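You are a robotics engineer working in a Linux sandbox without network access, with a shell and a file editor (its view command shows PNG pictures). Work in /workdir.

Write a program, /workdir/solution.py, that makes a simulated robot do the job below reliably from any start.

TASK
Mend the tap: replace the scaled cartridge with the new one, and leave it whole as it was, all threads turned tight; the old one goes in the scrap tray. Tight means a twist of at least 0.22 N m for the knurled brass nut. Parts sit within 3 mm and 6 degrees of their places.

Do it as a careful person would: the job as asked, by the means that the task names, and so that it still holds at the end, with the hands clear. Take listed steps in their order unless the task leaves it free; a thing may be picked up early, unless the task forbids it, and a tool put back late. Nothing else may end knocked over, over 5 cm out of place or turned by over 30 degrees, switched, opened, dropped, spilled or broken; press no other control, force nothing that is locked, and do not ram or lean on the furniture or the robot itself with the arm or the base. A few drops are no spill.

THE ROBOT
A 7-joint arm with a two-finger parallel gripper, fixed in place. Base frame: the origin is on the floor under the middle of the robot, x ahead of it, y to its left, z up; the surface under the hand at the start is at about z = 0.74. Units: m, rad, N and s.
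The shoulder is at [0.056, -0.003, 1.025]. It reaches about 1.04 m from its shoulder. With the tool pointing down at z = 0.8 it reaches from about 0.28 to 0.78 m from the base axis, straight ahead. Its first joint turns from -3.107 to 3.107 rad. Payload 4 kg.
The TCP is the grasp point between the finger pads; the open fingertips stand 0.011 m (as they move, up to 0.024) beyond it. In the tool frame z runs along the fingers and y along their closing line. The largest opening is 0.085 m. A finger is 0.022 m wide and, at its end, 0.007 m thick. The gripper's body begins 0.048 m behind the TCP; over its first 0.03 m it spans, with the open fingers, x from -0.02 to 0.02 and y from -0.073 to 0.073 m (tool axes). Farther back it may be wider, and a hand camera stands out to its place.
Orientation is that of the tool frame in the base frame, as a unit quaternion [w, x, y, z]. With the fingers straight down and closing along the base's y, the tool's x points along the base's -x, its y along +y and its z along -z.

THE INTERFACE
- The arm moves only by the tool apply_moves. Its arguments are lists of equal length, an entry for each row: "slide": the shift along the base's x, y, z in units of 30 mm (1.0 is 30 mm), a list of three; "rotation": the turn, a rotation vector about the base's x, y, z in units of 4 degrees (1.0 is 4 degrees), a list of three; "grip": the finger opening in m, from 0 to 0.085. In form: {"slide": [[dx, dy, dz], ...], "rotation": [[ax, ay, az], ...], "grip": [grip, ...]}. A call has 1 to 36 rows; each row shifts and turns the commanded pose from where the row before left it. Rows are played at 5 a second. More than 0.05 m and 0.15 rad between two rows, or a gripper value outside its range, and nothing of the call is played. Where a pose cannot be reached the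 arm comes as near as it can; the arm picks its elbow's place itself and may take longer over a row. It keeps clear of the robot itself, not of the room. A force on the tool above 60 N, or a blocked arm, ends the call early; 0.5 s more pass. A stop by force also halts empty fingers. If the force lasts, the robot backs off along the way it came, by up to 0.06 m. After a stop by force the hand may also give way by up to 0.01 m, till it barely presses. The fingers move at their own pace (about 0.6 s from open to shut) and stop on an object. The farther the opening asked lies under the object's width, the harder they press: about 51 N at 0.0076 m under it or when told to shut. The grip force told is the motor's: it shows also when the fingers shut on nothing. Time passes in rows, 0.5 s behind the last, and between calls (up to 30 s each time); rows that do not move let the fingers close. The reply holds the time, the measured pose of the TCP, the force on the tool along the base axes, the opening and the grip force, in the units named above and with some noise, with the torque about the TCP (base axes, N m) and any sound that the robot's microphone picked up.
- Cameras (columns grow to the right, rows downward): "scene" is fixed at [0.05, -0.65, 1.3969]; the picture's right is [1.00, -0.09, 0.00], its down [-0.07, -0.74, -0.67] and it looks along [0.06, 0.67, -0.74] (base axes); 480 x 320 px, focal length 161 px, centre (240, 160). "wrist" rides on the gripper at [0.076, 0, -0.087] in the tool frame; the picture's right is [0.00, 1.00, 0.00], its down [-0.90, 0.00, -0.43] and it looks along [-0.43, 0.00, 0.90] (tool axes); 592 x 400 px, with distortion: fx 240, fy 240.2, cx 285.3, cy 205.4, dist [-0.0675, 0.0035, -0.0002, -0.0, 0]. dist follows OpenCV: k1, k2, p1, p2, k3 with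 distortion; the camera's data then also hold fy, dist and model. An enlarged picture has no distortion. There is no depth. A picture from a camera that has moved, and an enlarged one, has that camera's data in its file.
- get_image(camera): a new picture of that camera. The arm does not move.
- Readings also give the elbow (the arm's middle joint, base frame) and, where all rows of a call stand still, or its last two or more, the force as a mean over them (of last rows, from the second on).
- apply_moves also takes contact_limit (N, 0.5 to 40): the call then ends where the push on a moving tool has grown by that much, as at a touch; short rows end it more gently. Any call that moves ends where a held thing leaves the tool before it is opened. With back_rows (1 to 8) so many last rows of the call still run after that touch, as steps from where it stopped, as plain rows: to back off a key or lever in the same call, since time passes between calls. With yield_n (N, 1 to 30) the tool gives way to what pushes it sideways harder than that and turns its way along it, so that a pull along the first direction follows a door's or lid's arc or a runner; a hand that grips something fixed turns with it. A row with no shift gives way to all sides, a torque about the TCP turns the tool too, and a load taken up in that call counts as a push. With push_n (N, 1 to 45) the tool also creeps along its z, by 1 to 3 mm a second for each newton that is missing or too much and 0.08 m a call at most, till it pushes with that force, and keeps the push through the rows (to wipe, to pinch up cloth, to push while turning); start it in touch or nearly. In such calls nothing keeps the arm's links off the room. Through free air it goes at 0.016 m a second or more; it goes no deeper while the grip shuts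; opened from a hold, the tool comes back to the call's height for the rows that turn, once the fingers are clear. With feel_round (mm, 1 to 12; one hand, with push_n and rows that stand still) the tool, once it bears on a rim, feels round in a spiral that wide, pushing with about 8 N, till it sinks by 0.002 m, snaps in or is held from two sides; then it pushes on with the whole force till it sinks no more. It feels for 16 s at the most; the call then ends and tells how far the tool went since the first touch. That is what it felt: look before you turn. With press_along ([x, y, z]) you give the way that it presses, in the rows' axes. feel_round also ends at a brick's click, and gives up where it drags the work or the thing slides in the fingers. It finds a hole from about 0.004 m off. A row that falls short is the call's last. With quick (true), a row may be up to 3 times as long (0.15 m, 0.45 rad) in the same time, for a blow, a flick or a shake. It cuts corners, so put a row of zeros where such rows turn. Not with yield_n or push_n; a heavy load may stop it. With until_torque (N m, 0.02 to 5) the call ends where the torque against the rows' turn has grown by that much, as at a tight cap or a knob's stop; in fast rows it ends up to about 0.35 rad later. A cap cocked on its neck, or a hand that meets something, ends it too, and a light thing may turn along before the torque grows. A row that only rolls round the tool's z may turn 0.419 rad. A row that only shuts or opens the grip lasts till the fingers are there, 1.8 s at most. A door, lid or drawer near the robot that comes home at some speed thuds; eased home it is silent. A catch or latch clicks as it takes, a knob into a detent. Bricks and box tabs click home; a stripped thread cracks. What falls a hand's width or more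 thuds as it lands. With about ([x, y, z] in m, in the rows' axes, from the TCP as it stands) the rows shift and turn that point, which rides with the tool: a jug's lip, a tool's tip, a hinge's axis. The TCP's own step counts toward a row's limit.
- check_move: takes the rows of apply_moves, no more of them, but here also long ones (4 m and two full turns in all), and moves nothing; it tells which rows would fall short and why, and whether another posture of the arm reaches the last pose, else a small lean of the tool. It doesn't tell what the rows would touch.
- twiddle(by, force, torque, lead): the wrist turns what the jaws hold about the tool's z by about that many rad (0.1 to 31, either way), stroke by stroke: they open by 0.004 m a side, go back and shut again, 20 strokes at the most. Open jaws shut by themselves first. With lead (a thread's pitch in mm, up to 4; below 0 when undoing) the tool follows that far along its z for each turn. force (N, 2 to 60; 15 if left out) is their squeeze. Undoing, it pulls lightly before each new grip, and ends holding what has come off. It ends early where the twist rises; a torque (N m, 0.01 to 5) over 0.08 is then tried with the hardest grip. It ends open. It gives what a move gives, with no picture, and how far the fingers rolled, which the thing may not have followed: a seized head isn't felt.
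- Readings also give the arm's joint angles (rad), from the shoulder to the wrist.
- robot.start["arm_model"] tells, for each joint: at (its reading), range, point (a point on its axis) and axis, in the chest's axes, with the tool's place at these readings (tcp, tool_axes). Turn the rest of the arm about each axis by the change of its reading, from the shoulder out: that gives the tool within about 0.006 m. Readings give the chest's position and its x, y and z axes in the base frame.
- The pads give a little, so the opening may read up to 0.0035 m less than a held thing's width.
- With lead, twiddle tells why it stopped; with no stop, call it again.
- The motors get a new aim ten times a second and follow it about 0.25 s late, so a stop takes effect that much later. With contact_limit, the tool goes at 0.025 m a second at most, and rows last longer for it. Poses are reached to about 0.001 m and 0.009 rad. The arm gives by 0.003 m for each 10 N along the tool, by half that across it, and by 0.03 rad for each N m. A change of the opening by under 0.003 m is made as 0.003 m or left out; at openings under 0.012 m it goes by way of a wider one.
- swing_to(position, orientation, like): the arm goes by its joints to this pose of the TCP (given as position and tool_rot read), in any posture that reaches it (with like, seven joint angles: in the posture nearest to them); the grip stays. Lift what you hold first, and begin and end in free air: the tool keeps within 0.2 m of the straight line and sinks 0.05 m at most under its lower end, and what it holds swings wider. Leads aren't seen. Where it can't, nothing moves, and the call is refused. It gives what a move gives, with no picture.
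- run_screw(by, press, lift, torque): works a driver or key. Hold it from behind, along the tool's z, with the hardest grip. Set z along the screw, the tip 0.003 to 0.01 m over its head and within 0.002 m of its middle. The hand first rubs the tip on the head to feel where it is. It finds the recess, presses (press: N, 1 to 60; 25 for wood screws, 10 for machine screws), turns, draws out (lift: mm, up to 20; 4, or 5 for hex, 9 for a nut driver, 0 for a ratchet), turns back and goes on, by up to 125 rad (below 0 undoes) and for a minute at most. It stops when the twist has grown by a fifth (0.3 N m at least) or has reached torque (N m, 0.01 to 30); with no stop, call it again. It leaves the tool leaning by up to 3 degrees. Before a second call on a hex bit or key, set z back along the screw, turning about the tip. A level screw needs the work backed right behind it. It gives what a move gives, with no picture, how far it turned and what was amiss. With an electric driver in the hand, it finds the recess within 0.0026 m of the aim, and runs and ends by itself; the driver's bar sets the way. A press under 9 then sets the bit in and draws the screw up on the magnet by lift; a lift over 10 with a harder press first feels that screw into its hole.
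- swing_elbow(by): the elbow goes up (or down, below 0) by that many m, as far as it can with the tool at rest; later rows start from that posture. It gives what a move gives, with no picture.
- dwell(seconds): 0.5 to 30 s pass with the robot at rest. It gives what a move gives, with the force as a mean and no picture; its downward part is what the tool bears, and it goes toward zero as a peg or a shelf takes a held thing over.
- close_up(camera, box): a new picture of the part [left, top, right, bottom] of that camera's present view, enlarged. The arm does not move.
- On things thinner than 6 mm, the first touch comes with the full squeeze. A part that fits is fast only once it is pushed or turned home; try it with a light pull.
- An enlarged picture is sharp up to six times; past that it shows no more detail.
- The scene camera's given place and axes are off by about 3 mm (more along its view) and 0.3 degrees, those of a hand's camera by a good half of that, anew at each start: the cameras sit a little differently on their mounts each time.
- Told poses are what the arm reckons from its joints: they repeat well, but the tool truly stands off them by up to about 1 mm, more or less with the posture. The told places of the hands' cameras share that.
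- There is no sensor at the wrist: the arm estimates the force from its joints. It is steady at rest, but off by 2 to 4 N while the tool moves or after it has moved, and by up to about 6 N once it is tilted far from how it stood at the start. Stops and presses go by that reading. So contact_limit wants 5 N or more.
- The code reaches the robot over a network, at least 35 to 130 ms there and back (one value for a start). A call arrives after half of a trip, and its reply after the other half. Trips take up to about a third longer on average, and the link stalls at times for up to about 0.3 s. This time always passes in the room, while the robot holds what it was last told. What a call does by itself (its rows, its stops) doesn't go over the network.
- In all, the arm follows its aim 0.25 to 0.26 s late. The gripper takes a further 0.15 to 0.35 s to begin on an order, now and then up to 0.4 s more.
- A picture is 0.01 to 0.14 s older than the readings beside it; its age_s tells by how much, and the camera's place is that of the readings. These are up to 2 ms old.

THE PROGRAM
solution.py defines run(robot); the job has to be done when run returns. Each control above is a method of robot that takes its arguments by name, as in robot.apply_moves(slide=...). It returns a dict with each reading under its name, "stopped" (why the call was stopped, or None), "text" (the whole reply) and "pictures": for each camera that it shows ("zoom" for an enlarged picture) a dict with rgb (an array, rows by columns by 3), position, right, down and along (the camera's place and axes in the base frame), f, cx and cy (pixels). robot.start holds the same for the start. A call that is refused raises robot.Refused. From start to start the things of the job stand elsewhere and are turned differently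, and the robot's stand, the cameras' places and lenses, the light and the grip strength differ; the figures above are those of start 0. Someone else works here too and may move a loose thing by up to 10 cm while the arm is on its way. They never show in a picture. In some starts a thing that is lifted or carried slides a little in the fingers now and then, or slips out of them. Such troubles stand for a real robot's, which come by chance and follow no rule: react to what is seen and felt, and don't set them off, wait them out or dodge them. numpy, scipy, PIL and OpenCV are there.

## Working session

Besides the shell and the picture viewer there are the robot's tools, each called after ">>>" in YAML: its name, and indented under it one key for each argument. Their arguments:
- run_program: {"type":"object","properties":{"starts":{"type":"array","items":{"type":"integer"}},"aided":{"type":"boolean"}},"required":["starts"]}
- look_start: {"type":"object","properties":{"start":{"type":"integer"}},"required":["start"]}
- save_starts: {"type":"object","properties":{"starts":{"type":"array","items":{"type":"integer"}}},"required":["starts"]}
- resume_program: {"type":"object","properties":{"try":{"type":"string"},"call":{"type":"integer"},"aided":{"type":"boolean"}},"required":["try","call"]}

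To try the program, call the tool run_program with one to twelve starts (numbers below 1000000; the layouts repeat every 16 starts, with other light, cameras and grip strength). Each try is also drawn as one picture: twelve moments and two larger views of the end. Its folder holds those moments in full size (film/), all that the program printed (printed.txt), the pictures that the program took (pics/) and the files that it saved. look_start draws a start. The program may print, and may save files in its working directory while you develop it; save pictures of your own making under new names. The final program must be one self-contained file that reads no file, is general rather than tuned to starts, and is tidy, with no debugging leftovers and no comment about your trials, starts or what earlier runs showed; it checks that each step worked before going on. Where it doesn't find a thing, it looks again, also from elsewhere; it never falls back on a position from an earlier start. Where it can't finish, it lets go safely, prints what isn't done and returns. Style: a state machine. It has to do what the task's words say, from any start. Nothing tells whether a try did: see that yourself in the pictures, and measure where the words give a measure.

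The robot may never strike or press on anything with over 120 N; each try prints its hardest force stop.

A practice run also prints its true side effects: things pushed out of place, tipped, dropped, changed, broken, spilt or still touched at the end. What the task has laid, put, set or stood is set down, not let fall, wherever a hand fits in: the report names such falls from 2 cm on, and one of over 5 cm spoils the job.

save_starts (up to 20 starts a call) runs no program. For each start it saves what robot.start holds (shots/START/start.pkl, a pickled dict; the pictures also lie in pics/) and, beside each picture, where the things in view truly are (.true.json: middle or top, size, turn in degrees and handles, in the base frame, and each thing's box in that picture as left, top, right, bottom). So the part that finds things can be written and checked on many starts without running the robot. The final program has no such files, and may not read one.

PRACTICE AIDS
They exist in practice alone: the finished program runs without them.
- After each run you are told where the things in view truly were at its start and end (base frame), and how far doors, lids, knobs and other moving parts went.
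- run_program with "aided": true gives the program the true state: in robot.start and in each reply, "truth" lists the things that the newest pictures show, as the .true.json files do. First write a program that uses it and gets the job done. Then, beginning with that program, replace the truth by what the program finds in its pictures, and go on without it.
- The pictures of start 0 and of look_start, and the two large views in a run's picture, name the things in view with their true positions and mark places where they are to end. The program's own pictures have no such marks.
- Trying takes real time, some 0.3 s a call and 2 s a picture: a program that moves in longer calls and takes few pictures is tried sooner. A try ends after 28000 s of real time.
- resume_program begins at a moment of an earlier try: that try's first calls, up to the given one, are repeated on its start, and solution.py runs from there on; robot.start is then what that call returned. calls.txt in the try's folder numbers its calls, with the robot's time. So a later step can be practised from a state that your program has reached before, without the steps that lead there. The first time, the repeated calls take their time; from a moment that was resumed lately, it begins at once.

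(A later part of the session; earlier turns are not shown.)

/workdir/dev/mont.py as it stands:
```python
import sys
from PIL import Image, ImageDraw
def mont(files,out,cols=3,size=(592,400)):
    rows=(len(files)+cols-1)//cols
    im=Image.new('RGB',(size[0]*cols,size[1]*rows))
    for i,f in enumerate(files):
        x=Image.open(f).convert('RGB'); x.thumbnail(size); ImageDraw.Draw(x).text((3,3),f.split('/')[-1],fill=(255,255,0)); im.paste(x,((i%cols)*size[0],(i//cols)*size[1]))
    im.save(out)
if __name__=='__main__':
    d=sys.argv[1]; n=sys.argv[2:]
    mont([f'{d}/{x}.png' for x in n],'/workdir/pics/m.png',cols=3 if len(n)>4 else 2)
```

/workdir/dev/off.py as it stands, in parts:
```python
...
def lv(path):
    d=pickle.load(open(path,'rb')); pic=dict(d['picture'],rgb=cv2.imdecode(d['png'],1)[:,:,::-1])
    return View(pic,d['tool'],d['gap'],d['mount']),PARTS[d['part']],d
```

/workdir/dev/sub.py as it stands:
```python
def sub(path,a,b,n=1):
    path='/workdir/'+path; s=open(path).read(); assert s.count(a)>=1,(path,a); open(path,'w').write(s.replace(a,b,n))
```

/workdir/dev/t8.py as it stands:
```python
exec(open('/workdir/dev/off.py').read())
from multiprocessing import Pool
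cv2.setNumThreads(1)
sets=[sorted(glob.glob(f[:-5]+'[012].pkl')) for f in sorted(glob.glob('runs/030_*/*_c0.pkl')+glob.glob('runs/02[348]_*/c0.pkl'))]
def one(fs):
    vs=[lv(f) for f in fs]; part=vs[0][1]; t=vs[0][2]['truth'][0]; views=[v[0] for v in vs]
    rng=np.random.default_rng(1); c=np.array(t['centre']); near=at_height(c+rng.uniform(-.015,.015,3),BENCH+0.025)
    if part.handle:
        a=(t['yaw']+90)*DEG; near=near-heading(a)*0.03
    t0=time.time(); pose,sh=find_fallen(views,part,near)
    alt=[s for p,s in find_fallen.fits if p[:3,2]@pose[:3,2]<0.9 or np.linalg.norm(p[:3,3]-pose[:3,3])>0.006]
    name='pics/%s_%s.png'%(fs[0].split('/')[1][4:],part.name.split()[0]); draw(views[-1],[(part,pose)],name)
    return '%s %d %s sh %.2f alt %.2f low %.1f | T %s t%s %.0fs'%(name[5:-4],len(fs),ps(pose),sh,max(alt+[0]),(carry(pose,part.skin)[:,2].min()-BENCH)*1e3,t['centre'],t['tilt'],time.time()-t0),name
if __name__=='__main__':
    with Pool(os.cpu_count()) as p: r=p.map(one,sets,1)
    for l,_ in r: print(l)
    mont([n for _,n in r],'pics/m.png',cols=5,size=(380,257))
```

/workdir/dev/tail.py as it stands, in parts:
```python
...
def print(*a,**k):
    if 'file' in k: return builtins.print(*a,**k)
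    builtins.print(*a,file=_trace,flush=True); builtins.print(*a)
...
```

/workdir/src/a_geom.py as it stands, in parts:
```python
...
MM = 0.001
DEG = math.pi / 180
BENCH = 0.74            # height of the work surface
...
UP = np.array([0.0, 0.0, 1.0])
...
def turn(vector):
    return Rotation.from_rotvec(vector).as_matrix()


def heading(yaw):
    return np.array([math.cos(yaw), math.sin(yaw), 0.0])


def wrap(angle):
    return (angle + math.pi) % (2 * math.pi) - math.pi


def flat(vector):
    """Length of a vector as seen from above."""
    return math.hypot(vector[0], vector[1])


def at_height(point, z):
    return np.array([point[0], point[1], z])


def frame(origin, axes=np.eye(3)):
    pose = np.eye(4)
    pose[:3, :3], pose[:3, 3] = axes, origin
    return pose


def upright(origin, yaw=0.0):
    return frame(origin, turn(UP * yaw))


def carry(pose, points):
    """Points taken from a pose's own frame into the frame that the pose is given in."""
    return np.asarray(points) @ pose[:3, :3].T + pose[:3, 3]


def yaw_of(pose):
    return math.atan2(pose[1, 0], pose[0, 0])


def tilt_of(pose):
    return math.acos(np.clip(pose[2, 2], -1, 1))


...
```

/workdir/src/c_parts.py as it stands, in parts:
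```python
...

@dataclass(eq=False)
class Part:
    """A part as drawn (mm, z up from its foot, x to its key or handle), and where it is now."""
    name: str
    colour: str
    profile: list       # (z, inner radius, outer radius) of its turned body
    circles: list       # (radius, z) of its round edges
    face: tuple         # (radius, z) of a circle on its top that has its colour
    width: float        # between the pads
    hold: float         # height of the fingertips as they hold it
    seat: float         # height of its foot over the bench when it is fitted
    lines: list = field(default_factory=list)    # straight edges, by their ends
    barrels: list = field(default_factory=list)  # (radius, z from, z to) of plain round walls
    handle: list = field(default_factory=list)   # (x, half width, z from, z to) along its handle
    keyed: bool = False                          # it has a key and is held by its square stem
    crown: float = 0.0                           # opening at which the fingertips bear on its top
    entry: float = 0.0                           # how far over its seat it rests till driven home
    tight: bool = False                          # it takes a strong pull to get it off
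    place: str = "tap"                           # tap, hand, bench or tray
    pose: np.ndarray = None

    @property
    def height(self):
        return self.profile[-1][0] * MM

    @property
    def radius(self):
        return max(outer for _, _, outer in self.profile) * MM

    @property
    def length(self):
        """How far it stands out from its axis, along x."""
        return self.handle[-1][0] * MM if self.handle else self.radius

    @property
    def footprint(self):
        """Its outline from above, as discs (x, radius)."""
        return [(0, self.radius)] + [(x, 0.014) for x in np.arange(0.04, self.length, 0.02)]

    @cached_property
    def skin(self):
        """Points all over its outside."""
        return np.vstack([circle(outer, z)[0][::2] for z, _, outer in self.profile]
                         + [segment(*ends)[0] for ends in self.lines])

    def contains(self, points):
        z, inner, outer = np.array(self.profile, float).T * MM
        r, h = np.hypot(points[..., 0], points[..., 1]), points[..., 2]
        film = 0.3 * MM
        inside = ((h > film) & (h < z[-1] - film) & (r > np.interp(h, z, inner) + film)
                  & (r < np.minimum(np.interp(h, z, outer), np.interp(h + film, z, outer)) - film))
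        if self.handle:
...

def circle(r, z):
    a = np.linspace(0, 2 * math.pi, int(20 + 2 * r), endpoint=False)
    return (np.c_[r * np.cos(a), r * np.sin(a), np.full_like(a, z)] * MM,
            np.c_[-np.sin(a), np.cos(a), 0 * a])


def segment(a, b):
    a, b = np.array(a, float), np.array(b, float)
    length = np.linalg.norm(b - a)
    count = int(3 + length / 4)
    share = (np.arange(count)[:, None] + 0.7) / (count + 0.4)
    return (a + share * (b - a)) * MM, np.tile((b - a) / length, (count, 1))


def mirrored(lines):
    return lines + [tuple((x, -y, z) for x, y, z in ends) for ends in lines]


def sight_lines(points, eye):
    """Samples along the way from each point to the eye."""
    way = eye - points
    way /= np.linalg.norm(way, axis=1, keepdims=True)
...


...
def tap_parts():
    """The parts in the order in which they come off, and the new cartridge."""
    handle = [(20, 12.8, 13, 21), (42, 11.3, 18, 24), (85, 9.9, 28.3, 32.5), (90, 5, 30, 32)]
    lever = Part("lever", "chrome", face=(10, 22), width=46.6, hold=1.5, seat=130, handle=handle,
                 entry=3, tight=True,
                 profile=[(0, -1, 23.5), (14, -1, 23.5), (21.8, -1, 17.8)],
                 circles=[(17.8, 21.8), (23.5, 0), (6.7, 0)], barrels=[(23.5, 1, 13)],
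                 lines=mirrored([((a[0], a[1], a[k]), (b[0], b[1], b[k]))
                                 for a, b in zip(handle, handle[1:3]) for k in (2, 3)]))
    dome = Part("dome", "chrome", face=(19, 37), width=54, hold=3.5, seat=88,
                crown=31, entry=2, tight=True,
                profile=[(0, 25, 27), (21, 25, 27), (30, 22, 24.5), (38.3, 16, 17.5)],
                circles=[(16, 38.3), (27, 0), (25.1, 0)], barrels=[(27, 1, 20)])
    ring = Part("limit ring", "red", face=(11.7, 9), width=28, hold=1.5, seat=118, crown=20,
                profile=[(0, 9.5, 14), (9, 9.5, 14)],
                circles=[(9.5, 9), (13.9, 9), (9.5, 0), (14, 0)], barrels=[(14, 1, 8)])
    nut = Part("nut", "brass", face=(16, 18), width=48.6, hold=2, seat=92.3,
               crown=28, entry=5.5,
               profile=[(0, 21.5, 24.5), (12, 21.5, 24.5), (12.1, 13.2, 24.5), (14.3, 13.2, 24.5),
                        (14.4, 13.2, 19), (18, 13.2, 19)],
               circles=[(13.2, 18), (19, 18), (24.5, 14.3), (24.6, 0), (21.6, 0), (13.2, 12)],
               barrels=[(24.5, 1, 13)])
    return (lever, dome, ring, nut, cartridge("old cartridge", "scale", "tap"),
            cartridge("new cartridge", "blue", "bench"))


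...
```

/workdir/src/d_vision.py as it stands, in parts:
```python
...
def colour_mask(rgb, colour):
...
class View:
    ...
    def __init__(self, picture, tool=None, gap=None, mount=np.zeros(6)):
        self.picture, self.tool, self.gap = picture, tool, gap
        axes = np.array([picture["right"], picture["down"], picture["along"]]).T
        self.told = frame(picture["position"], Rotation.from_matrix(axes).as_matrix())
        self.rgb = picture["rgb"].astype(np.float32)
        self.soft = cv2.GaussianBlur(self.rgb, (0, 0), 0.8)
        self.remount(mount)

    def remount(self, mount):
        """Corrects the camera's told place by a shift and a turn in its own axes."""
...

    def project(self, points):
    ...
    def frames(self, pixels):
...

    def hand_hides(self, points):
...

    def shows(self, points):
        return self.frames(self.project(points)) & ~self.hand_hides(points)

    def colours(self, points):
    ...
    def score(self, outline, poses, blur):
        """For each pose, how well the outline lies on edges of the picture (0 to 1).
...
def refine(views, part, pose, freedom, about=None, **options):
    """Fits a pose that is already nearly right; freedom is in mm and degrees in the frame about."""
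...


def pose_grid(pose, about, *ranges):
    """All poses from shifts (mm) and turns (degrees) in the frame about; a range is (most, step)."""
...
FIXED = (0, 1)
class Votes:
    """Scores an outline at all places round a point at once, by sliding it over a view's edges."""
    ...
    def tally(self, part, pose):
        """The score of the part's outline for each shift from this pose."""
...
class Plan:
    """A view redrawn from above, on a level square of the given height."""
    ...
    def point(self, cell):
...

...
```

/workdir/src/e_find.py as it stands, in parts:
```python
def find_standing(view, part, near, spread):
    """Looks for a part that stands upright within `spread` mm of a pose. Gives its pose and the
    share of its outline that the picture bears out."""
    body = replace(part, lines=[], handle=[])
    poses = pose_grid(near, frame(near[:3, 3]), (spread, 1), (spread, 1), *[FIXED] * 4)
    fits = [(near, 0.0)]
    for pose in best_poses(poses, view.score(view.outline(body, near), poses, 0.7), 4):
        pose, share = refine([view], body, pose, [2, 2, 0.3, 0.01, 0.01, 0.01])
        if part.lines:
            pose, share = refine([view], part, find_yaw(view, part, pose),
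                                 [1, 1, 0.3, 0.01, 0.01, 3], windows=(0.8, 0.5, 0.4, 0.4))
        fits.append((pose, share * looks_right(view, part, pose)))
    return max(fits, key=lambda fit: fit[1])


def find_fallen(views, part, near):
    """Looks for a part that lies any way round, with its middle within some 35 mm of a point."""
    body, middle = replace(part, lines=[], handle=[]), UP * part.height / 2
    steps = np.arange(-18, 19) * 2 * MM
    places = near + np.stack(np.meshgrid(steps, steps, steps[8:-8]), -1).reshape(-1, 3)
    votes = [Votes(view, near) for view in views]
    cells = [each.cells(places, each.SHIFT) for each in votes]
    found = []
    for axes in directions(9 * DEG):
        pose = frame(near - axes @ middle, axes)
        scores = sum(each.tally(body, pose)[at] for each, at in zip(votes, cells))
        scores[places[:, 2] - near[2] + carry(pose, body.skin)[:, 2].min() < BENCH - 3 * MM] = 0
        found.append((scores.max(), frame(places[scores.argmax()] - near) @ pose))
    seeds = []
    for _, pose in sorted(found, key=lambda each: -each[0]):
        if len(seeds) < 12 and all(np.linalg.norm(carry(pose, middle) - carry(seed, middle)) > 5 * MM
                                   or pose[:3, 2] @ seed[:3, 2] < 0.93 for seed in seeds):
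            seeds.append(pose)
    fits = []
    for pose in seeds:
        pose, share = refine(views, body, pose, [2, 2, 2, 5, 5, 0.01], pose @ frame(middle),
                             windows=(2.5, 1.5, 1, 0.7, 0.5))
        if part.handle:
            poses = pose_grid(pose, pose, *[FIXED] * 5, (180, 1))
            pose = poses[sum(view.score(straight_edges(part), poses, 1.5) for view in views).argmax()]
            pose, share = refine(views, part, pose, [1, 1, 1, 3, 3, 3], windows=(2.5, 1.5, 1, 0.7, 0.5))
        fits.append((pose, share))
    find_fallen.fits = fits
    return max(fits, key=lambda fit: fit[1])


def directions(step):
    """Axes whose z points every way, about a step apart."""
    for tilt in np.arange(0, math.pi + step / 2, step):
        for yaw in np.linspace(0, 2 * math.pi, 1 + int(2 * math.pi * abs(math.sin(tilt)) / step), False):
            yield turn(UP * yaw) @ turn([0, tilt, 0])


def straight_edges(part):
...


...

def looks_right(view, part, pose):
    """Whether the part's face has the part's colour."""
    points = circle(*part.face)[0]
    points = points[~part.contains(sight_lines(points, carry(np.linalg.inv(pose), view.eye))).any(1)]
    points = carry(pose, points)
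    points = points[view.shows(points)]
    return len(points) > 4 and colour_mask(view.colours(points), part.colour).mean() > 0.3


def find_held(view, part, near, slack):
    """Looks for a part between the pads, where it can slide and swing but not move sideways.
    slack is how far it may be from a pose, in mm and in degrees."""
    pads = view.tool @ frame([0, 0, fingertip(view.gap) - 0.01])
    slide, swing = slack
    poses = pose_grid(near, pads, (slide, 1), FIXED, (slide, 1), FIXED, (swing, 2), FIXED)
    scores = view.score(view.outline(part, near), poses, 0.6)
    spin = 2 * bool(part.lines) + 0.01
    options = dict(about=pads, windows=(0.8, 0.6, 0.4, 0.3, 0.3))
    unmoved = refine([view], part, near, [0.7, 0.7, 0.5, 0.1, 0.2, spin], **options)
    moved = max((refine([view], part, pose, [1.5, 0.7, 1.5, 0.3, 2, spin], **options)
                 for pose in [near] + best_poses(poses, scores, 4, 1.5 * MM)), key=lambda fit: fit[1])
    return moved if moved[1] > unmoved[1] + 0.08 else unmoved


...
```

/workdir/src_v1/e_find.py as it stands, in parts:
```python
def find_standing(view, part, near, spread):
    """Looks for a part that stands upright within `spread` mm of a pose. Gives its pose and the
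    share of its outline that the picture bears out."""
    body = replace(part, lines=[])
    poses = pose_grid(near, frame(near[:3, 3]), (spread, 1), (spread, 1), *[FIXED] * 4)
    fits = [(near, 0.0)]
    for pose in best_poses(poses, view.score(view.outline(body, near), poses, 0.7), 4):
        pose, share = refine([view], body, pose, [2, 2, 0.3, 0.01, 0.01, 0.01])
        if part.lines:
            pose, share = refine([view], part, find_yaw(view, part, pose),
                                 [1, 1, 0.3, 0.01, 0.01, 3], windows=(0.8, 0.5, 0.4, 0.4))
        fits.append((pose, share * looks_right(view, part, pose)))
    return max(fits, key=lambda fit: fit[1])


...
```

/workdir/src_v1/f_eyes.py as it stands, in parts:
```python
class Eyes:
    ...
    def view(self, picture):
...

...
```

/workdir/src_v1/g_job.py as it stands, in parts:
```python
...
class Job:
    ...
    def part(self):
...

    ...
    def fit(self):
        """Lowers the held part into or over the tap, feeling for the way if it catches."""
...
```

```bash
cd /workdir && python3 - <<'E'
import sys,re; sys.path.insert(0,'dev')
from sub import sub
f='src/c_parts.py'
sub(f,"(6.7, 0)]","(7.5, 0)]")
sub(f,"(21.6, 0), (13.2, 12)","(22.8, 0), (13.2, 12)")
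sub(f,"profile=[(0, 21.5, 24.5), (12, 21.5, 24.5)","profile=[(0, 22.5, 24.5), (12, 22.5, 24.5)")
sub(f,'''    @property
    def footprint(self):
        """Its outline from above, as discs (x, radius)."""
        return [(0, self.radius)] + [(x, 0.014) for x in np.arange(0.04, self.length, 0.02)]
''','''    @property
    def middle(self):
        return carry(self.pose, UP * self.height / 2)

    def posts(self, pose):
        """The room that it takes up at this pose, as upright posts (x, y, radius, top)."""
        discs = [(0, z * MM, outer * MM) for z, _, outer in self.profile]
        discs += [(x, self.handle[-1][3] * MM, 0.013) for x in np.arange(0.038, self.length, 0.015)]
        rise = math.sin(tilt_of(pose))
        return [(*carry(pose, [x, 0, z])[:2], r, carry(pose, [x, 0, z])[2] + r * rise)
                for x, z, r in discs]

    def pinches(self):
        """Where the pads can take it: (frame, half length, width). The closing line is the
        frame's y, and each pad touches along its z."""
        r, low, high = np.array(self.barrels[0]) * MM
        for yaw in np.arange(0, 360, 15) * DEG:
            if not self.handle or abs(math.cos(yaw)) > 0.6:
                yield upright(UP * (low + high) / 2, yaw), (high - low) / 2, 2 * r
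        if self.handle:
            for side in (-1, 1):
                yield frame(UP * self.height / 2, turn([side * math.pi / 2, 0, 0])), 0.012, self.height
''')
f='src/d_vision.py'
sub(f,'''        self.remount(mount)

''','''        self.posts = []     # things that are known to be in the way
        self.remount(mount)

''')
sub(f,'''    def shows(self, points):
        return self.frames(self.project(points)) & ~self.hand_hides(points)
''','''    def posts_hide(self, points):
        hidden, way = np.zeros(len(points), bool), self.eye - points
        for x, y, radius, top in self.posts:
            apart = [x, y] - points[:, :2]
            nearest = (apart * way[:, :2]).sum(1) / ((way[:, :2] ** 2).sum(1) + 1e-9)
            share = np.clip(nearest, 0, (top - points[:, 2]) / way[:, 2])
            hidden |= (points[:, 2] < top) & (np.hypot(*(apart - share[:, None] * way[:, :2]).T) < radius)
        return hidden

    def shows(self, points):
        return self.frames(self.project(points)) & ~self.hand_hides(points) & ~self.posts_hide(points)
''')
f='src/e_find.py'
s=open(f).read()
a=s.index('def find_fallen'); b=s.index('def directions')
s=s[:a]+'''def find_fallen(views, part, near):
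    """Looks for a part that lies any way round, with its middle within some 5 cm of a point."""
    body, middle = replace(part, lines=[], handle=[]), UP * part.height / 2
    steps = np.arange(-25, 26) * 2 * MM
    places = near + np.stack(np.meshgrid(steps, steps, steps[12:-12]), -1).reshape(-1, 3)
    for x, y, radius, top in views[0].posts:
        places = places[(np.hypot(*(places[:, :2] - [x, y]).T) > radius) | (places[:, 2] > top - 0.04)]
    votes = [Votes(view, near) for view in views]
    cells = [each.cells(places, each.SHIFT) for each in votes]
    found = []
    for axes in directions(9 * DEG):
        pose = frame(near - axes @ middle, axes)
        scores = sum(each.tally(body, pose)[at] for each, at in zip(votes, cells))
        scores[places[:, 2] - near[2] + carry(pose, body.skin)[:, 2].min() < BENCH - 3 * MM] = 0
        pose = frame(places[scores.argmax()] - near) @ pose
        if looks_right(views, part, pose):
            found.append((scores.max(), pose))
    seeds = []
    for _, pose in sorted(found, key=lambda each: -each[0]):
        if all(np.linalg.norm(carry(pose, middle) - carry(seed, middle)) > 5 * MM
               or pose[:3, 2] @ seed[:3, 2] < 0.93 for seed in seeds):
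            seeds.append(pose)
    fits = [(frame(near), 0.0)]
    for pose in seeds[:14]:
        pose, _ = refine(views, body, pose, [2, 2, 2, 5, 5, 0.01], pose @ frame(middle),
                         windows=(2.5, 1.5, 1))
        if part.handle:
            poses = pose_grid(pose, pose, *[FIXED] * 5, (180, 1))
            pose = poses[sum(view.score(straight_edges(part), poses, 1.5) for view in views).argmax()]
        pose, share = refine(views, part if part.handle else body, pose,
                             [2, 2, 2, 4, 4, 3 if part.handle else 0.01], pose @ frame(middle),
                             windows=(2, 1.5, 1, 0.7, 0.5))
        fits.append((pose, share * looks_right(views, part, pose)))
    return max(fits, key=lambda fit: fit[1])


'''+s[b:]
a=s.index('def looks_right'); b=s.index('def find_held')
s=s[:a]+'''def looks_right(views, part, pose):
    """Whether the part's face has the part's colour."""
    points = carry(pose, circle(*part.face)[0])
    colours = np.vstack([view.colours(points)[view.shows(points)] for view in views])
    return len(colours) > 4 and colour_mask(colours, part.colour).mean() > 0.3


'''+s[b:]
s=s.replace("looks_right(view, part, pose)","looks_right([view], part, pose)")
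s+='''

def find_changes(before, after, centre):
    """Places on the bench where two sets of views from the same poses differ, the clearest first."""
    change, count = 0, 0
    for old, new in zip(before, after):
        old, new = (Plan(view, centre, 0.6, BENCH + 0.012) for view in (old, new))
        was, now = (np.log(cv2.GaussianBlur(plan.rgb, (0, 0), 1) + 15) for plan in (old, new))
        seen = old.seen & new.seen
        now -= np.median((now - was)[seen], axis=0)
        spread = np.ones((3, 3))
        beyond = np.maximum(now - cv2.dilate(was, spread), cv2.erode(was, spread) - now).max(axis=-1)
        change, count = change + seen * np.clip(beyond - 0.1, 0, 0.3), count + seen
    change = cv2.GaussianBlur(change / np.maximum(count, 1.5), (0, 0), 5)
    peaks = (change == ndimage.maximum_filter(change, 45)) & (change > 0.012)
    find_changes.map = change
    return list(new.points[peaks][np.argsort(-change[peaks])])
'''
open(f,'w').write(s)
E
cat > dev/t10.py <<'E'
exec(open('/workdir/dev/off.py').read())
out=[]
for run in sorted(glob.glob('runs/030_*')):
    prev='ref'
    for tag in ('lever','dome','limit','nut','old'):
        if not os.path.exists(f'{run}/{tag}_r2.pkl'): continue
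        B=[lv(f'{run}/{prev}_r{k}.pkl') for k in range(3)]; A=[lv(f'{run}/{tag}_r{k}.pkl') for k in range(3)]
        tap=B[0][2]['tap']; prev=tag
        T=[t for a in A for t in (a[2]['truth'] or []) if {'limit':'ring','old':'scaled'}.get(tag,tag) in t['name']]
        posts=[(*tap[:2,3],0.036,BENCH+0.16)]+[(*carry(tap,[x,0,0])[:2],0.022,BENCH+0.165 if x<0.09 else BENCH+0.09) for x in (0.04,0.06,0.08,0.1)]
        for v,_,_ in B: v.posts=posts
        t0=time.time(); c=find_changes([b[0] for b in B],[a[0] for a in A],tap[:3,3]); m=find_changes.map
        cen=np.array(T[0]['centre']) if T else np.zeros(3)
        val=lambda p: m[int(round((p[1]-tap[1,3]+.6)/.002)),int(round((p[0]-tap[0,3]+.6)/.002))]
        print(run[9:],tag,'n',len(c),' '.join('%.0f(%.3f)'%(flat(p-cen)*1e3,val(p)) for p in c[:6]),'%.1fs'%(time.time()-t0))
E
python3 dev/t10.py; sed -i 's/alt=\[s for.*/alt=[]/' dev/t8.py; OMP_NUM_THREADS=1 python3 dev/t8.py
```

```text
start0 lever n 1 45(0.196) 2.4s
start0 dome n 0  2.3s
start0 limit n 2 2(0.238) 283(0.015) 2.3s
start0 nut n 5 7(0.198) 534(0.023) 497(0.018) 189(0.015) 396(0.013) 2.3s
start0 old n 1 15(0.282) 2.3s
start2 lever n 7 165(0.257) 133(0.236) 28(0.218) 224(0.053) 318(0.030) 621(0.021) 2.3s
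start2 dome n 1 10(0.291) 2.3s
start2 nut n 3 260(0.223) 12(0.198) 188(0.014) 2.3s
start3 lever n 1 41(0.177) 2.3s
start3 dome n 1 20(0.210) 2.2s
start5 lever n 10 29(0.235) 541(0.170) 352(0.134) 362(0.129) 126(0.095) 250(0.070) 2.2s
start5 dome n 6 3(0.293) 282(0.057) 331(0.044) 119(0.020) 615(0.016) 426(0.014) 2.2s
start5 limit n 1 10(0.165) 2.2s
start5 nut n 1 4(0.190) 2.2s
start5 old n 1 14(0.273) 2.2s
start8 lever n 1 8(0.200) 2.3s
start8 dome n 3 14(0.262) 96(0.035) 197(0.017) 2.3s
start2_lever 3 (433.0 -354.9 767.2) yaw 53.3 tilt 114.8 sh 0.68 alt 0.00 low -3.4 | T [0.464, -0.338, 0.759] t116 4s
start7_lever 3 (488.7 -251.8 764.1) yaw 38.1 tilt 174.1 sh 0.75 alt 0.00 low 0.1 | T [0.516, -0.23, 0.752] t175 4s
start1_new 3 (668.0 -377.4 757.3) yaw -140.0 tilt 83.7 sh 0.65 alt 0.00 low -0.2 | T [0.639, -0.401, 0.76] t83 3s
start0_lever 3 (444.0 -280.7 762.9) yaw 166.1 tilt 174.9 sh 0.67 alt 0.00 low -2.9 | T [0.411, -0.272, 0.752] t175 4s
start0_limit 3 (496.5 -430.2 765.9) yaw 180.0 tilt 179.6 sh 0.63 alt 0.00 low 16.8 | T [0.497, -0.43, 0.763] t0 3s
start0_old 3 (588.6 -364.8 755.6) yaw -38.9 tilt 82.8 sh 0.55 alt 0.00 low -1.8 | T [0.62, -0.387, 0.76] t83 3s
start2_dome 3 (590.6 -445.3 777.9) yaw 180.0 tilt 179.5 sh 0.61 alt 0.00 low -0.6 | T [0.59, -0.445, 0.76] t180 3s
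start2_nut 3 (486.1 -225.1 739.4) yaw -154.3 tilt 1.1 sh 0.58 alt 0.00 low -1.0 | T [0.486, -0.225, 0.749] t0 4s
start3_dome 3 (261.2 -394.9 777.5) yaw -77.1 tilt 179.8 sh 0.59 alt 0.00 low -0.8 | T [0.261, -0.394, 0.76] t180 3s
start3_lever 3 (257.4 -478.1 762.8) yaw 63.2 tilt 175.5 sh 0.72 alt 0.00 low -3.4 | T [0.273, -0.446, 0.752] t175 4s
start5_dome 3 (513.4 -516.8 777.7) yaw 180.0 tilt 179.6 sh 0.61 alt 0.00 low -0.7 | T [0.513, -0.516, 0.76] t180 3s
start5_lever 1 (528.2 -623.6 763.8) yaw -122.1 tilt 93.0 sh 0.65 alt 0.00 low -53.8 | T [0.53, -0.598, 0.757] t0 2s
start5_limit 1 (324.1 -705.5 761.6) yaw -55.4 tilt 91.3 sh 0.81 alt 0.00 low 7.4 | T [0.32, -0.701, 0.753] t90 1s
start5_nut 3 (550.7 -221.3 757.5) yaw 180.0 tilt 179.5 sh 0.86 alt 0.00 low -0.7 | T [0.55, -0.221, 0.749] t180 4s
start5_old 3 (525.5 -461.1 756.9) yaw -48.4 tilt 88.5 sh 0.54 alt 0.00 low -3.1 | T [0.552, -0.488, 0.756] t90 3s
start8_dome 3 (367.6 -387.7 778.2) yaw 180.0 tilt 179.9 sh 0.62 alt 0.00 low -0.1 | T [0.368, -0.388, 0.76] t180 3s
start8_lever 3 (428.9 -403.0 763.5) yaw 91.9 tilt 174.3 sh 0.74 alt 0.00 low -1.9 | T [0.428, -0.369, 0.752] t175 4s
```

```bash
cd /workdir && wc -l src/*.py && sed -n 1,200p src/e_find.py | grep -n "def \|find_changes.map\|fits = " ; grep -n "footprint\|\.handle\|looks_right\|hand_spheres" src/*.py
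```

```text
   87 src/a_geom.py
  144 src/b_arm.py
  170 src/c_parts.py
  291 src/d_vision.py
  124 src/e_find.py
  124 src/f_eyes.py
  494 src/g_job.py
 1434 total
3:def find_standing(view, part, near, spread):
8:    fits = [(near, 0.0)]
18:def find_fallen(views, part, near):
40:    fits = [(frame(near), 0.0)]
54:def directions(step):
61:def straight_edges(part):
65:def find_yaw(view, part, pose):
80:def looks_right(views, part, pose):
87:def find_held(view, part, near, slack):
102:def find_block(view, middle, yaw):
110:def find_changes(before, after, centre):
123:    find_changes.map = change
src/c_parts.py:36:        return self.handle[-1][0] * MM if self.handle else self.radius
src/c_parts.py:45:        discs += [(x, self.handle[-1][3] * MM, 0.013) for x in np.arange(0.038, self.length, 0.015)]
src/c_parts.py:55:            if not self.handle or abs(math.cos(yaw)) > 0.6:
src/c_parts.py:57:        if self.handle:
src/c_parts.py:73:        if self.handle:
src/c_parts.py:74:            x, *sizes = np.array(self.handle, float).T * MM
src/e_find.py:14:        fits.append((pose, share * looks_right([view], part, pose)))
src/e_find.py:33:        if looks_right(views, part, pose):
src/e_find.py:44:        if part.handle:
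src/e_find.py:47:        pose, share = refine(views, part if part.handle else body, pose,
src/e_find.py:48:                             [2, 2, 2, 4, 4, 3 if part.handle else 0.01], pose @ frame(middle),
src/e_find.py:50:        fits.append((pose, share * looks_right(views, part, pose)))
src/e_find.py:80:def looks_right(views, part, pose):
src/f_eyes.py:57:def hand_spheres(gap):
src/f_eyes.py:99:                posts += [(carry(part.pose, [x, 0, 0]), r, part.height) for x, r in part.footprint]
src/f_eyes.py:104:        spheres = hand_spheres(gap)
src/f_eyes.py:107:            bodies = np.vstack([bodies] + [(*carry(pose, [x, 0, r]), r) for x, r in part.footprint])
src/g_job.py:204:        view = self.eyes.close(near[:3, 3] + UP * part.height / 2, max(0.06, part.handle + 0.015))
src/g_job.py:219:                                    part.radius, 2 * part.radius + part.height + part.handle + 0.02)
src/g_job.py:221:                ends = (-1, 1) if part.handle and sides[0] > 0.075 else (0,)
src/g_job.py:393:        if share * looks_right(view, part, pose) < SURE:
```

```bash
cd /workdir && cat > dev/t11.py <<'E'
exec(open('/workdir/dev/off.py').read())
from multiprocessing import Pool
import collections
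cv2.setNumThreads(1)
def one(f):
    v,part,d=lv(f)
    if d['share']<0.45: return None
    kind='stand' if '_stand_' in f else 'held'
    pose,sh=find_standing(v,part,d['near'],d['extra']) if kind=='stand' else find_held(v,part,d['near'],d['extra'])
    lean=math.acos(-v.tool[2,2])>0.3
    return (kind+('L' if lean else ''),part.name),f,np.linalg.norm(pose[:3,3]-d['pose'][:3,3])*1e3,abs(wrap(yaw_of(pose)-yaw_of(d['pose'])))/DEG*bool(part.lines),d['share'],sh
if __name__=='__main__':
    fs=sorted(glob.glob('runs/022_*/v*.pkl'))
    with Pool(2) as p: r=[x for x in p.map(one,fs,4) if x]
    g=collections.defaultdict(list)
    for x in r: g[x[0]].append(x)
    for k,xs in sorted(g.items()):
        a=np.array([x[2:] for x in xs]); print(k,len(a),'d med %.2f max %.2f | yaw med %.1f max %.1f | share %.2f/%.2f -> %.2f/%.2f'%(np.median(a[:,0]),a[:,0].max(),np.median(a[:,1]),a[:,1].max(),a[:,2].mean(),a[:,2].min(),a[:,3].mean(),a[:,3].min()),xs[a[:,0].argmax()][1][9:-4])
E
time OMP_NUM_THREADS=1 python3 dev/t11.py
```

```text
multiprocessing.pool.RemoteTraceback: 
"""
Traceback (most recent call last):
  File "/workdir/dev/t11.py", line 10, in one
    lean=math.acos(-v.tool[2,2])>0.3
         ~~~~~~~~~^^^^^^^^^^^^^^
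ValueError: math domain error
"""

The above exception was the direct cause of the following exception:

Traceback (most recent call last):
  File "/workdir/dev/t11.py", line 14, in <module>
    with Pool(2) as p: r=[x for x in p.map(one,fs,4) if x]
                                     ~~~~~^^^^^^^^^^
ValueError: math domain error

real	0m18.373s
user	0m33.843s
sys	0m1.751s
```

```bash
cd /workdir && sed -i 's/lean=math.acos(-v.tool\[2,2\])>0.3/lean=-v.tool[2,2]<0.95/' dev/t11.py; time OMP_NUM_THREADS=1 python3 dev/t11.py
```

```text
('held', 'dome') 20 d med 0.04 max 0.17 | yaw med 0.0 max 0.0 | share 0.86/0.79 -> 0.80/0.75 start24/v22_held_dome
('held', 'lever') 20 d med 0.33 max 2.68 | yaw med 0.6 max 1.8 | share 0.68/0.48 -> 0.66/0.50 start24/v26_held_lever
('held', 'limit ring') 48 d med 0.02 max 0.05 | yaw med 0.0 max 0.0 | share 0.78/0.70 -> 0.78/0.69 start18/v22_held_limit
('held', 'new cartridge') 20 d med 0.02 max 0.99 | yaw med 0.0 max 0.2 | share 0.77/0.65 -> 0.76/0.64 start6/v13_held_new
('held', 'nut') 46 d med 0.03 max 0.09 | yaw med 0.0 max 0.0 | share 0.73/0.63 -> 0.67/0.60 start14/v08_held_nut
('heldL', 'dome') 28 d med 3.12 max 6.75 | yaw med 0.0 max 0.0 | share 0.79/0.56 -> 0.66/0.41 start18/v06_held_dome
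('heldL', 'lever') 25 d med 0.22 max 3.85 | yaw med 0.1 max 1.0 | share 0.61/0.46 -> 0.61/0.43 start6/v03_held_lever
('heldL', 'new cartridge') 7 d med 0.00 max 0.00 | yaw med 0.0 max 0.0 | share 0.84/0.78 -> 0.84/0.78 start1/v13_held_new
('heldL', 'old cartridge') 24 d med 0.04 max 8.25 | yaw med 0.0 max 0.9 | share 0.67/0.47 -> 0.63/0.47 start13/v10_held_old
('stand', 'dome') 13 d med 0.07 max 0.33 | yaw med 0.0 max 0.0 | share 0.93/0.77 -> 0.73/0.49 start6/v21_stand_dome
('stand', 'lever') 10 d med 1.36 max 2.67 | yaw med 0.3 max 2.3 | share 0.64/0.54 -> 0.55/0.48 start18/v27_stand_lever
('stand', 'limit ring') 13 d med 0.00 max 0.00 | yaw med 0.0 max 0.0 | share 0.86/0.75 -> 0.86/0.75 start1/v17_stand_limit
('stand', 'new cartridge') 27 d med 0.00 max 0.01 | yaw med 0.0 max 0.0 | share 0.82/0.68 -> 0.82/0.68 start1/v01_stand_new
('stand', 'nut') 12 d med 0.07 max 0.09 | yaw med 0.0 max 0.0 | share 0.80/0.74 -> 0.65/0.59 start7/v15_stand_nut
real	0m18.855s
user	0m34.912s
sys	0m1.874s
```

```bash
cd /workdir && python3 - <<'E'
import sys,re; sys.path.insert(0,'dev')
from sub import sub
f='src/c_parts.py'
s=open(f).read()
a=s.index('@dataclass(eq=False)'); b=s.index('def circle(r, z)')
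s=s[:a]+'''@dataclass(eq=False)
class Part:
    """A part as drawn (mm, z up from its foot, x to its key or handle), and where it is now."""
    name: str
    colour: str
    profile: list       # (z, inner radius, outer radius) of its turned body
    circles: list       # (radius, z) of its round edges
    face: tuple         # (radius, z) of a circle on its top that has its colour
    width: float        # between the pads
    hold: float         # height of the fingertips as they hold it
    seat: float         # height of its foot over the bench when it is fitted
    hollows: list = field(default_factory=list)  # round edges that show only from below
    lines: list = field(default_factory=list)    # straight edges, by their ends
    barrels: list = field(default_factory=list)  # (radius, z from, z to) of round walls, widest first
    handle: tuple = ()                           # (x, z) of the end of its handle
    keyed: bool = False                          # it has a key and is held by its square stem
    reversible: bool = False                     # it is the same either way up
    crown: float = 0.0                           # opening at which the fingertips bear on its top
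    entry: float = 0.0                           # how far over its seat it rests till driven home
    tight: bool = False                          # it takes a strong pull to get it off
    place: str = "tap"                           # tap, hand, bench, tray or lost
    pose: np.ndarray = None

    @property
    def height(self):
        return self.profile[-1][0] * MM

    @property
    def radius(self):
        return max(outer for _, _, outer in self.profile) * MM

    @property
    def length(self):
        """How far it stands out from its axis, along x."""
        return self.handle[0] * MM if self.handle else self.radius

    @cached_property
    def skin(self):
        """Points all over its outside."""
        return np.vstack([circle(outer, z)[0][::2] for z, _, outer in self.profile]
                         + [segment(*ends)[0] for ends in self.lines])

    def posts(self, pose):
        """The room that it takes up at this pose, as upright posts (x, y, radius, top)."""
        discs = [(0, z, outer) for z, _, outer in self.profile]
        if self.handle:
            discs += [(x, self.handle[1], 13) for x in np.linspace(35, self.handle[0] - 10, 4)]
        x, z, radii = np.array(discs, float).T * MM
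        tops = carry(pose, np.c_[x, 0 * x, z])
        return np.c_[tops[:, :2], radii, tops[:, 2] + radii * math.sin(tilt_of(pose))]

    def pinches(self):
        """Where the pads can take it, as (frame, half length, width): the fingers close along the
        frame's y, and each pad touches along its z."""
        r, low, high = np.array(self.barrels[0]) * MM
        for yaw in np.arange(0, 360, 15) * DEG:
            if not self.handle or abs(math.cos(yaw)) > 0.6:
                yield upright(UP * (low + high) / 2, yaw), (high - low) / 2, 2 * r
        if self.handle:
            for side in (-1, 1):
                yield frame(UP * self.height / 2, turn([side * math.pi / 2, 0, 0])), 0.012, self.height

    def contains(self, points):
        z, inner, outer = np.array(self.profile, float).T * MM
        r, h = np.hypot(points[..., 0], points[..., 1]), points[..., 2]
        film = 0.3 * MM
        return ((h > film) & (h < z[-1] - film) & (r > np.interp(h, z, inner) + film)
                & (r < np.minimum(np.interp(h, z, outer), np.interp(h + film, z, outer)) - film))

    def edges(self, eye):
        """Points and tangents of the edges that show from a place in the part's own frame."""
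        circles = self.circles + self.hollows if eye[2] < 0 else self.circles
        pieces = [circle(*c) for c in circles] + [segment(*ends) for ends in self.lines]
        for r, z0, z1 in self.barrels:
            if flat(eye) > 1.5 * r * MM:
                for side in (-1, 1):
                    rim = r * heading(math.atan2(eye[1], eye[0])
                                      + side * math.acos(r * MM / flat(eye)))
                    pieces.append(segment(at_height(rim, z0), at_height(rim, z1)))
        points, tangents = (np.vstack(column) for column in zip(*pieces))
        shown = ~self.contains(sight_lines(points, eye)).any(axis=1)
        return points[shown], tangents[shown]


'''+s[b:]
a=s.index('    handle = [(20, 12.8'); b=s.index('    return (lever, dome')
s=s[:a]+'''    lever = Part("lever", "chrome", face=(10, 22), width=46.6, hold=1.5, seat=130, handle=(90, 33),
                 entry=3, tight=True,
                 profile=[(0, -1, 23.5), (14, -1, 23.5), (21.8, -1, 17.8)],
                 circles=[(17.8, 21.8), (23.5, 0)], hollows=[(7.5, 0)], barrels=[(23.5, 1, 13)],
                 lines=mirrored([((22, 12.9, 18.5), (40, 11.6, 21)),
                                 ((42, 11.5, 21.5), (83, 10.3, 30))]))
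    dome = Part("dome", "chrome", face=(19, 37), width=54, hold=3.5, seat=88,
                crown=31, entry=2, tight=True,
                profile=[(0, 25, 27), (21, 25, 27), (30, 22, 24.5), (38.3, 16, 17.5)],
                circles=[(16, 38.3), (27, 0)], hollows=[(25.1, 0)], barrels=[(27, 1, 20)])
    ring = Part("limit ring", "red", face=(11.7, 9), width=28, hold=1.5, seat=118,
                crown=20, reversible=True,
                profile=[(0, 9.5, 14), (9, 9.5, 14)],
                circles=[(9.5, 9), (13.9, 9), (9.5, 0), (14, 0)], barrels=[(14, 1, 8)])
    nut = Part("nut", "brass", face=(16, 18), width=48.6, hold=2, seat=92.3,
               crown=28, entry=5.5,
               profile=[(0, 21.5, 24.5), (12, 21.5, 24.5), (12.1, 13.2, 24.5), (14.3, 13.2, 24.5),
                        (14.4, 13.2, 19), (18, 13.2, 19)],
               circles=[(13.2, 18), (19, 18), (24.5, 14.3), (24.6, 0)],
               hollows=[(22.8, 0), (13.2, 12)], barrels=[(24.5, 1, 13)])
'''+s[b:]
open(f,'w').write(s)
f='src/e_find.py'
sub(f,"replace(part, lines=[], handle=[])","replace(part, lines=[])",2)
sub(f,'''        fits.append((pose, share * looks_right(views, part, pose)))
    return max(fits, key=lambda fit: fit[1])
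''','''        if looks_right(views, part, pose) and carry(pose, part.skin)[:, 2].min() > BENCH - 6 * MM:
            fits.append((pose, share))
    pose, share = max(fits, key=lambda fit: fit[1])
    if part.reversible and pose[2, 2] < 0:
        pose = pose @ frame(UP * part.height, turn([0, math.pi, 0]))
    return pose, share
''')
sub(f,"(change > 0.012)\n    find_changes.map = change\n","(change > 0.04)\n")
E
OMP_NUM_THREADS=1 python3 dev/t11.py;  OMP_NUM_THREADS=1 python3 dev/t8.py | grep -v "limit\|nut\|old\|new"
```

```text
('held', 'dome') 20 d med 0.00 max 0.00 | yaw med 0.0 max 0.0 | share 0.86/0.79 -> 0.86/0.79 start13/v22_held_dome
('held', 'lever') 20 d med 0.00 max 0.00 | yaw med 0.0 max 0.0 | share 0.68/0.48 -> 0.68/0.48 start13/v25_held_lever
('held', 'limit ring') 48 d med 0.02 max 0.05 | yaw med 0.0 max 0.0 | share 0.78/0.70 -> 0.78/0.69 start18/v22_held_limit
('held', 'new cartridge') 20 d med 0.02 max 0.99 | yaw med 0.0 max 0.2 | share 0.77/0.65 -> 0.76/0.64 start6/v13_held_new
('held', 'nut') 46 d med 0.02 max 0.23 | yaw med 0.0 max 0.0 | share 0.73/0.63 -> 0.72/0.64 start13/v08_held_nut
('heldL', 'dome') 28 d med 0.00 max 0.00 | yaw med 0.0 max 0.0 | share 0.79/0.56 -> 0.79/0.56 start1/v04_held_dome
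('heldL', 'lever') 25 d med 0.00 max 0.00 | yaw med 0.0 max 0.0 | share 0.61/0.46 -> 0.61/0.46 start1/v02_held_lever
('heldL', 'new cartridge') 7 d med 0.00 max 0.00 | yaw med 0.0 max 0.0 | share 0.84/0.78 -> 0.84/0.78 start1/v13_held_new
('heldL', 'old cartridge') 24 d med 0.04 max 8.25 | yaw med 0.0 max 0.9 | share 0.67/0.47 -> 0.63/0.47 start13/v10_held_old
('stand', 'dome') 13 d med 0.00 max 0.00 | yaw med 0.0 max 0.0 | share 0.93/0.77 -> 0.93/0.77 start13/v21_stand_dome
('stand', 'lever') 10 d med 0.00 max 0.00 | yaw med 0.0 max 0.0 | share 0.64/0.54 -> 0.64/0.54 start13/v24_stand_lever
('stand', 'limit ring') 13 d med 0.00 max 0.00 | yaw med 0.0 max 0.0 | share 0.86/0.75 -> 0.86/0.75 start1/v17_stand_limit
('stand', 'new cartridge') 27 d med 0.00 max 0.01 | yaw med 0.0 max 0.0 | share 0.82/0.68 -> 0.82/0.68 start1/v01_stand_new
('stand', 'nut') 12 d med 0.00 max 0.00 | yaw med 0.0 max 0.0 | share 0.80/0.74 -> 0.80/0.74 start1/v14_stand_nut
start2_lever 3 (433.1 -354.8 766.8) yaw 47.8 tilt 115.1 sh 0.54 alt 0.00 low -0.4 | T [0.464, -0.338, 0.759] t116 4s
start7_lever 3 (488.6 -251.7 764.1) yaw 38.0 tilt 174.2 sh 0.70 alt 0.00 low 0.6 | T [0.516, -0.23, 0.752] t175 4s
start0_lever 3 (444.0 -280.6 763.2) yaw 166.6 tilt 173.2 sh 0.68 alt 0.00 low -0.6 | T [0.411, -0.272, 0.752] t175 4s
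start2_dome 3 (590.6 -445.3 777.9) yaw 180.0 tilt 179.5 sh 0.61 alt 0.00 low -0.6 | T [0.59, -0.445, 0.76] t180 3s
start3_dome 3 (261.2 -394.9 777.5) yaw -77.1 tilt 179.8 sh 0.59 alt 0.00 low -0.8 | T [0.261, -0.394, 0.76] t180 3s
start3_lever 3 (257.3 -478.1 763.6) yaw 62.8 tilt 173.5 sh 0.68 alt 0.00 low -0.1 | T [0.273, -0.446, 0.752] t175 4s
start5_dome 3 (513.4 -516.8 777.7) yaw 180.0 tilt 179.6 sh 0.61 alt 0.00 low -0.7 | T [0.513, -0.516, 0.76] t180 3s
start5_lever 1 (528.5 -623.2 764.3) yaw 57.5 tilt 93.0 sh 0.64 alt 0.00 low 0.1 | T [0.53, -0.598, 0.757] t0 2s
start8_dome 3 (367.6 -387.7 778.2) yaw 180.0 tilt 179.9 sh 0.62 alt 0.00 low -0.1 | T [0.368, -0.388, 0.76] t180 3s
start8_lever 3 (428.9 -403.0 764.1) yaw 92.6 tilt 171.8 sh 0.76 alt 0.00 low 0.0 | T [0.428, -0.369, 0.752] t175 4s
```

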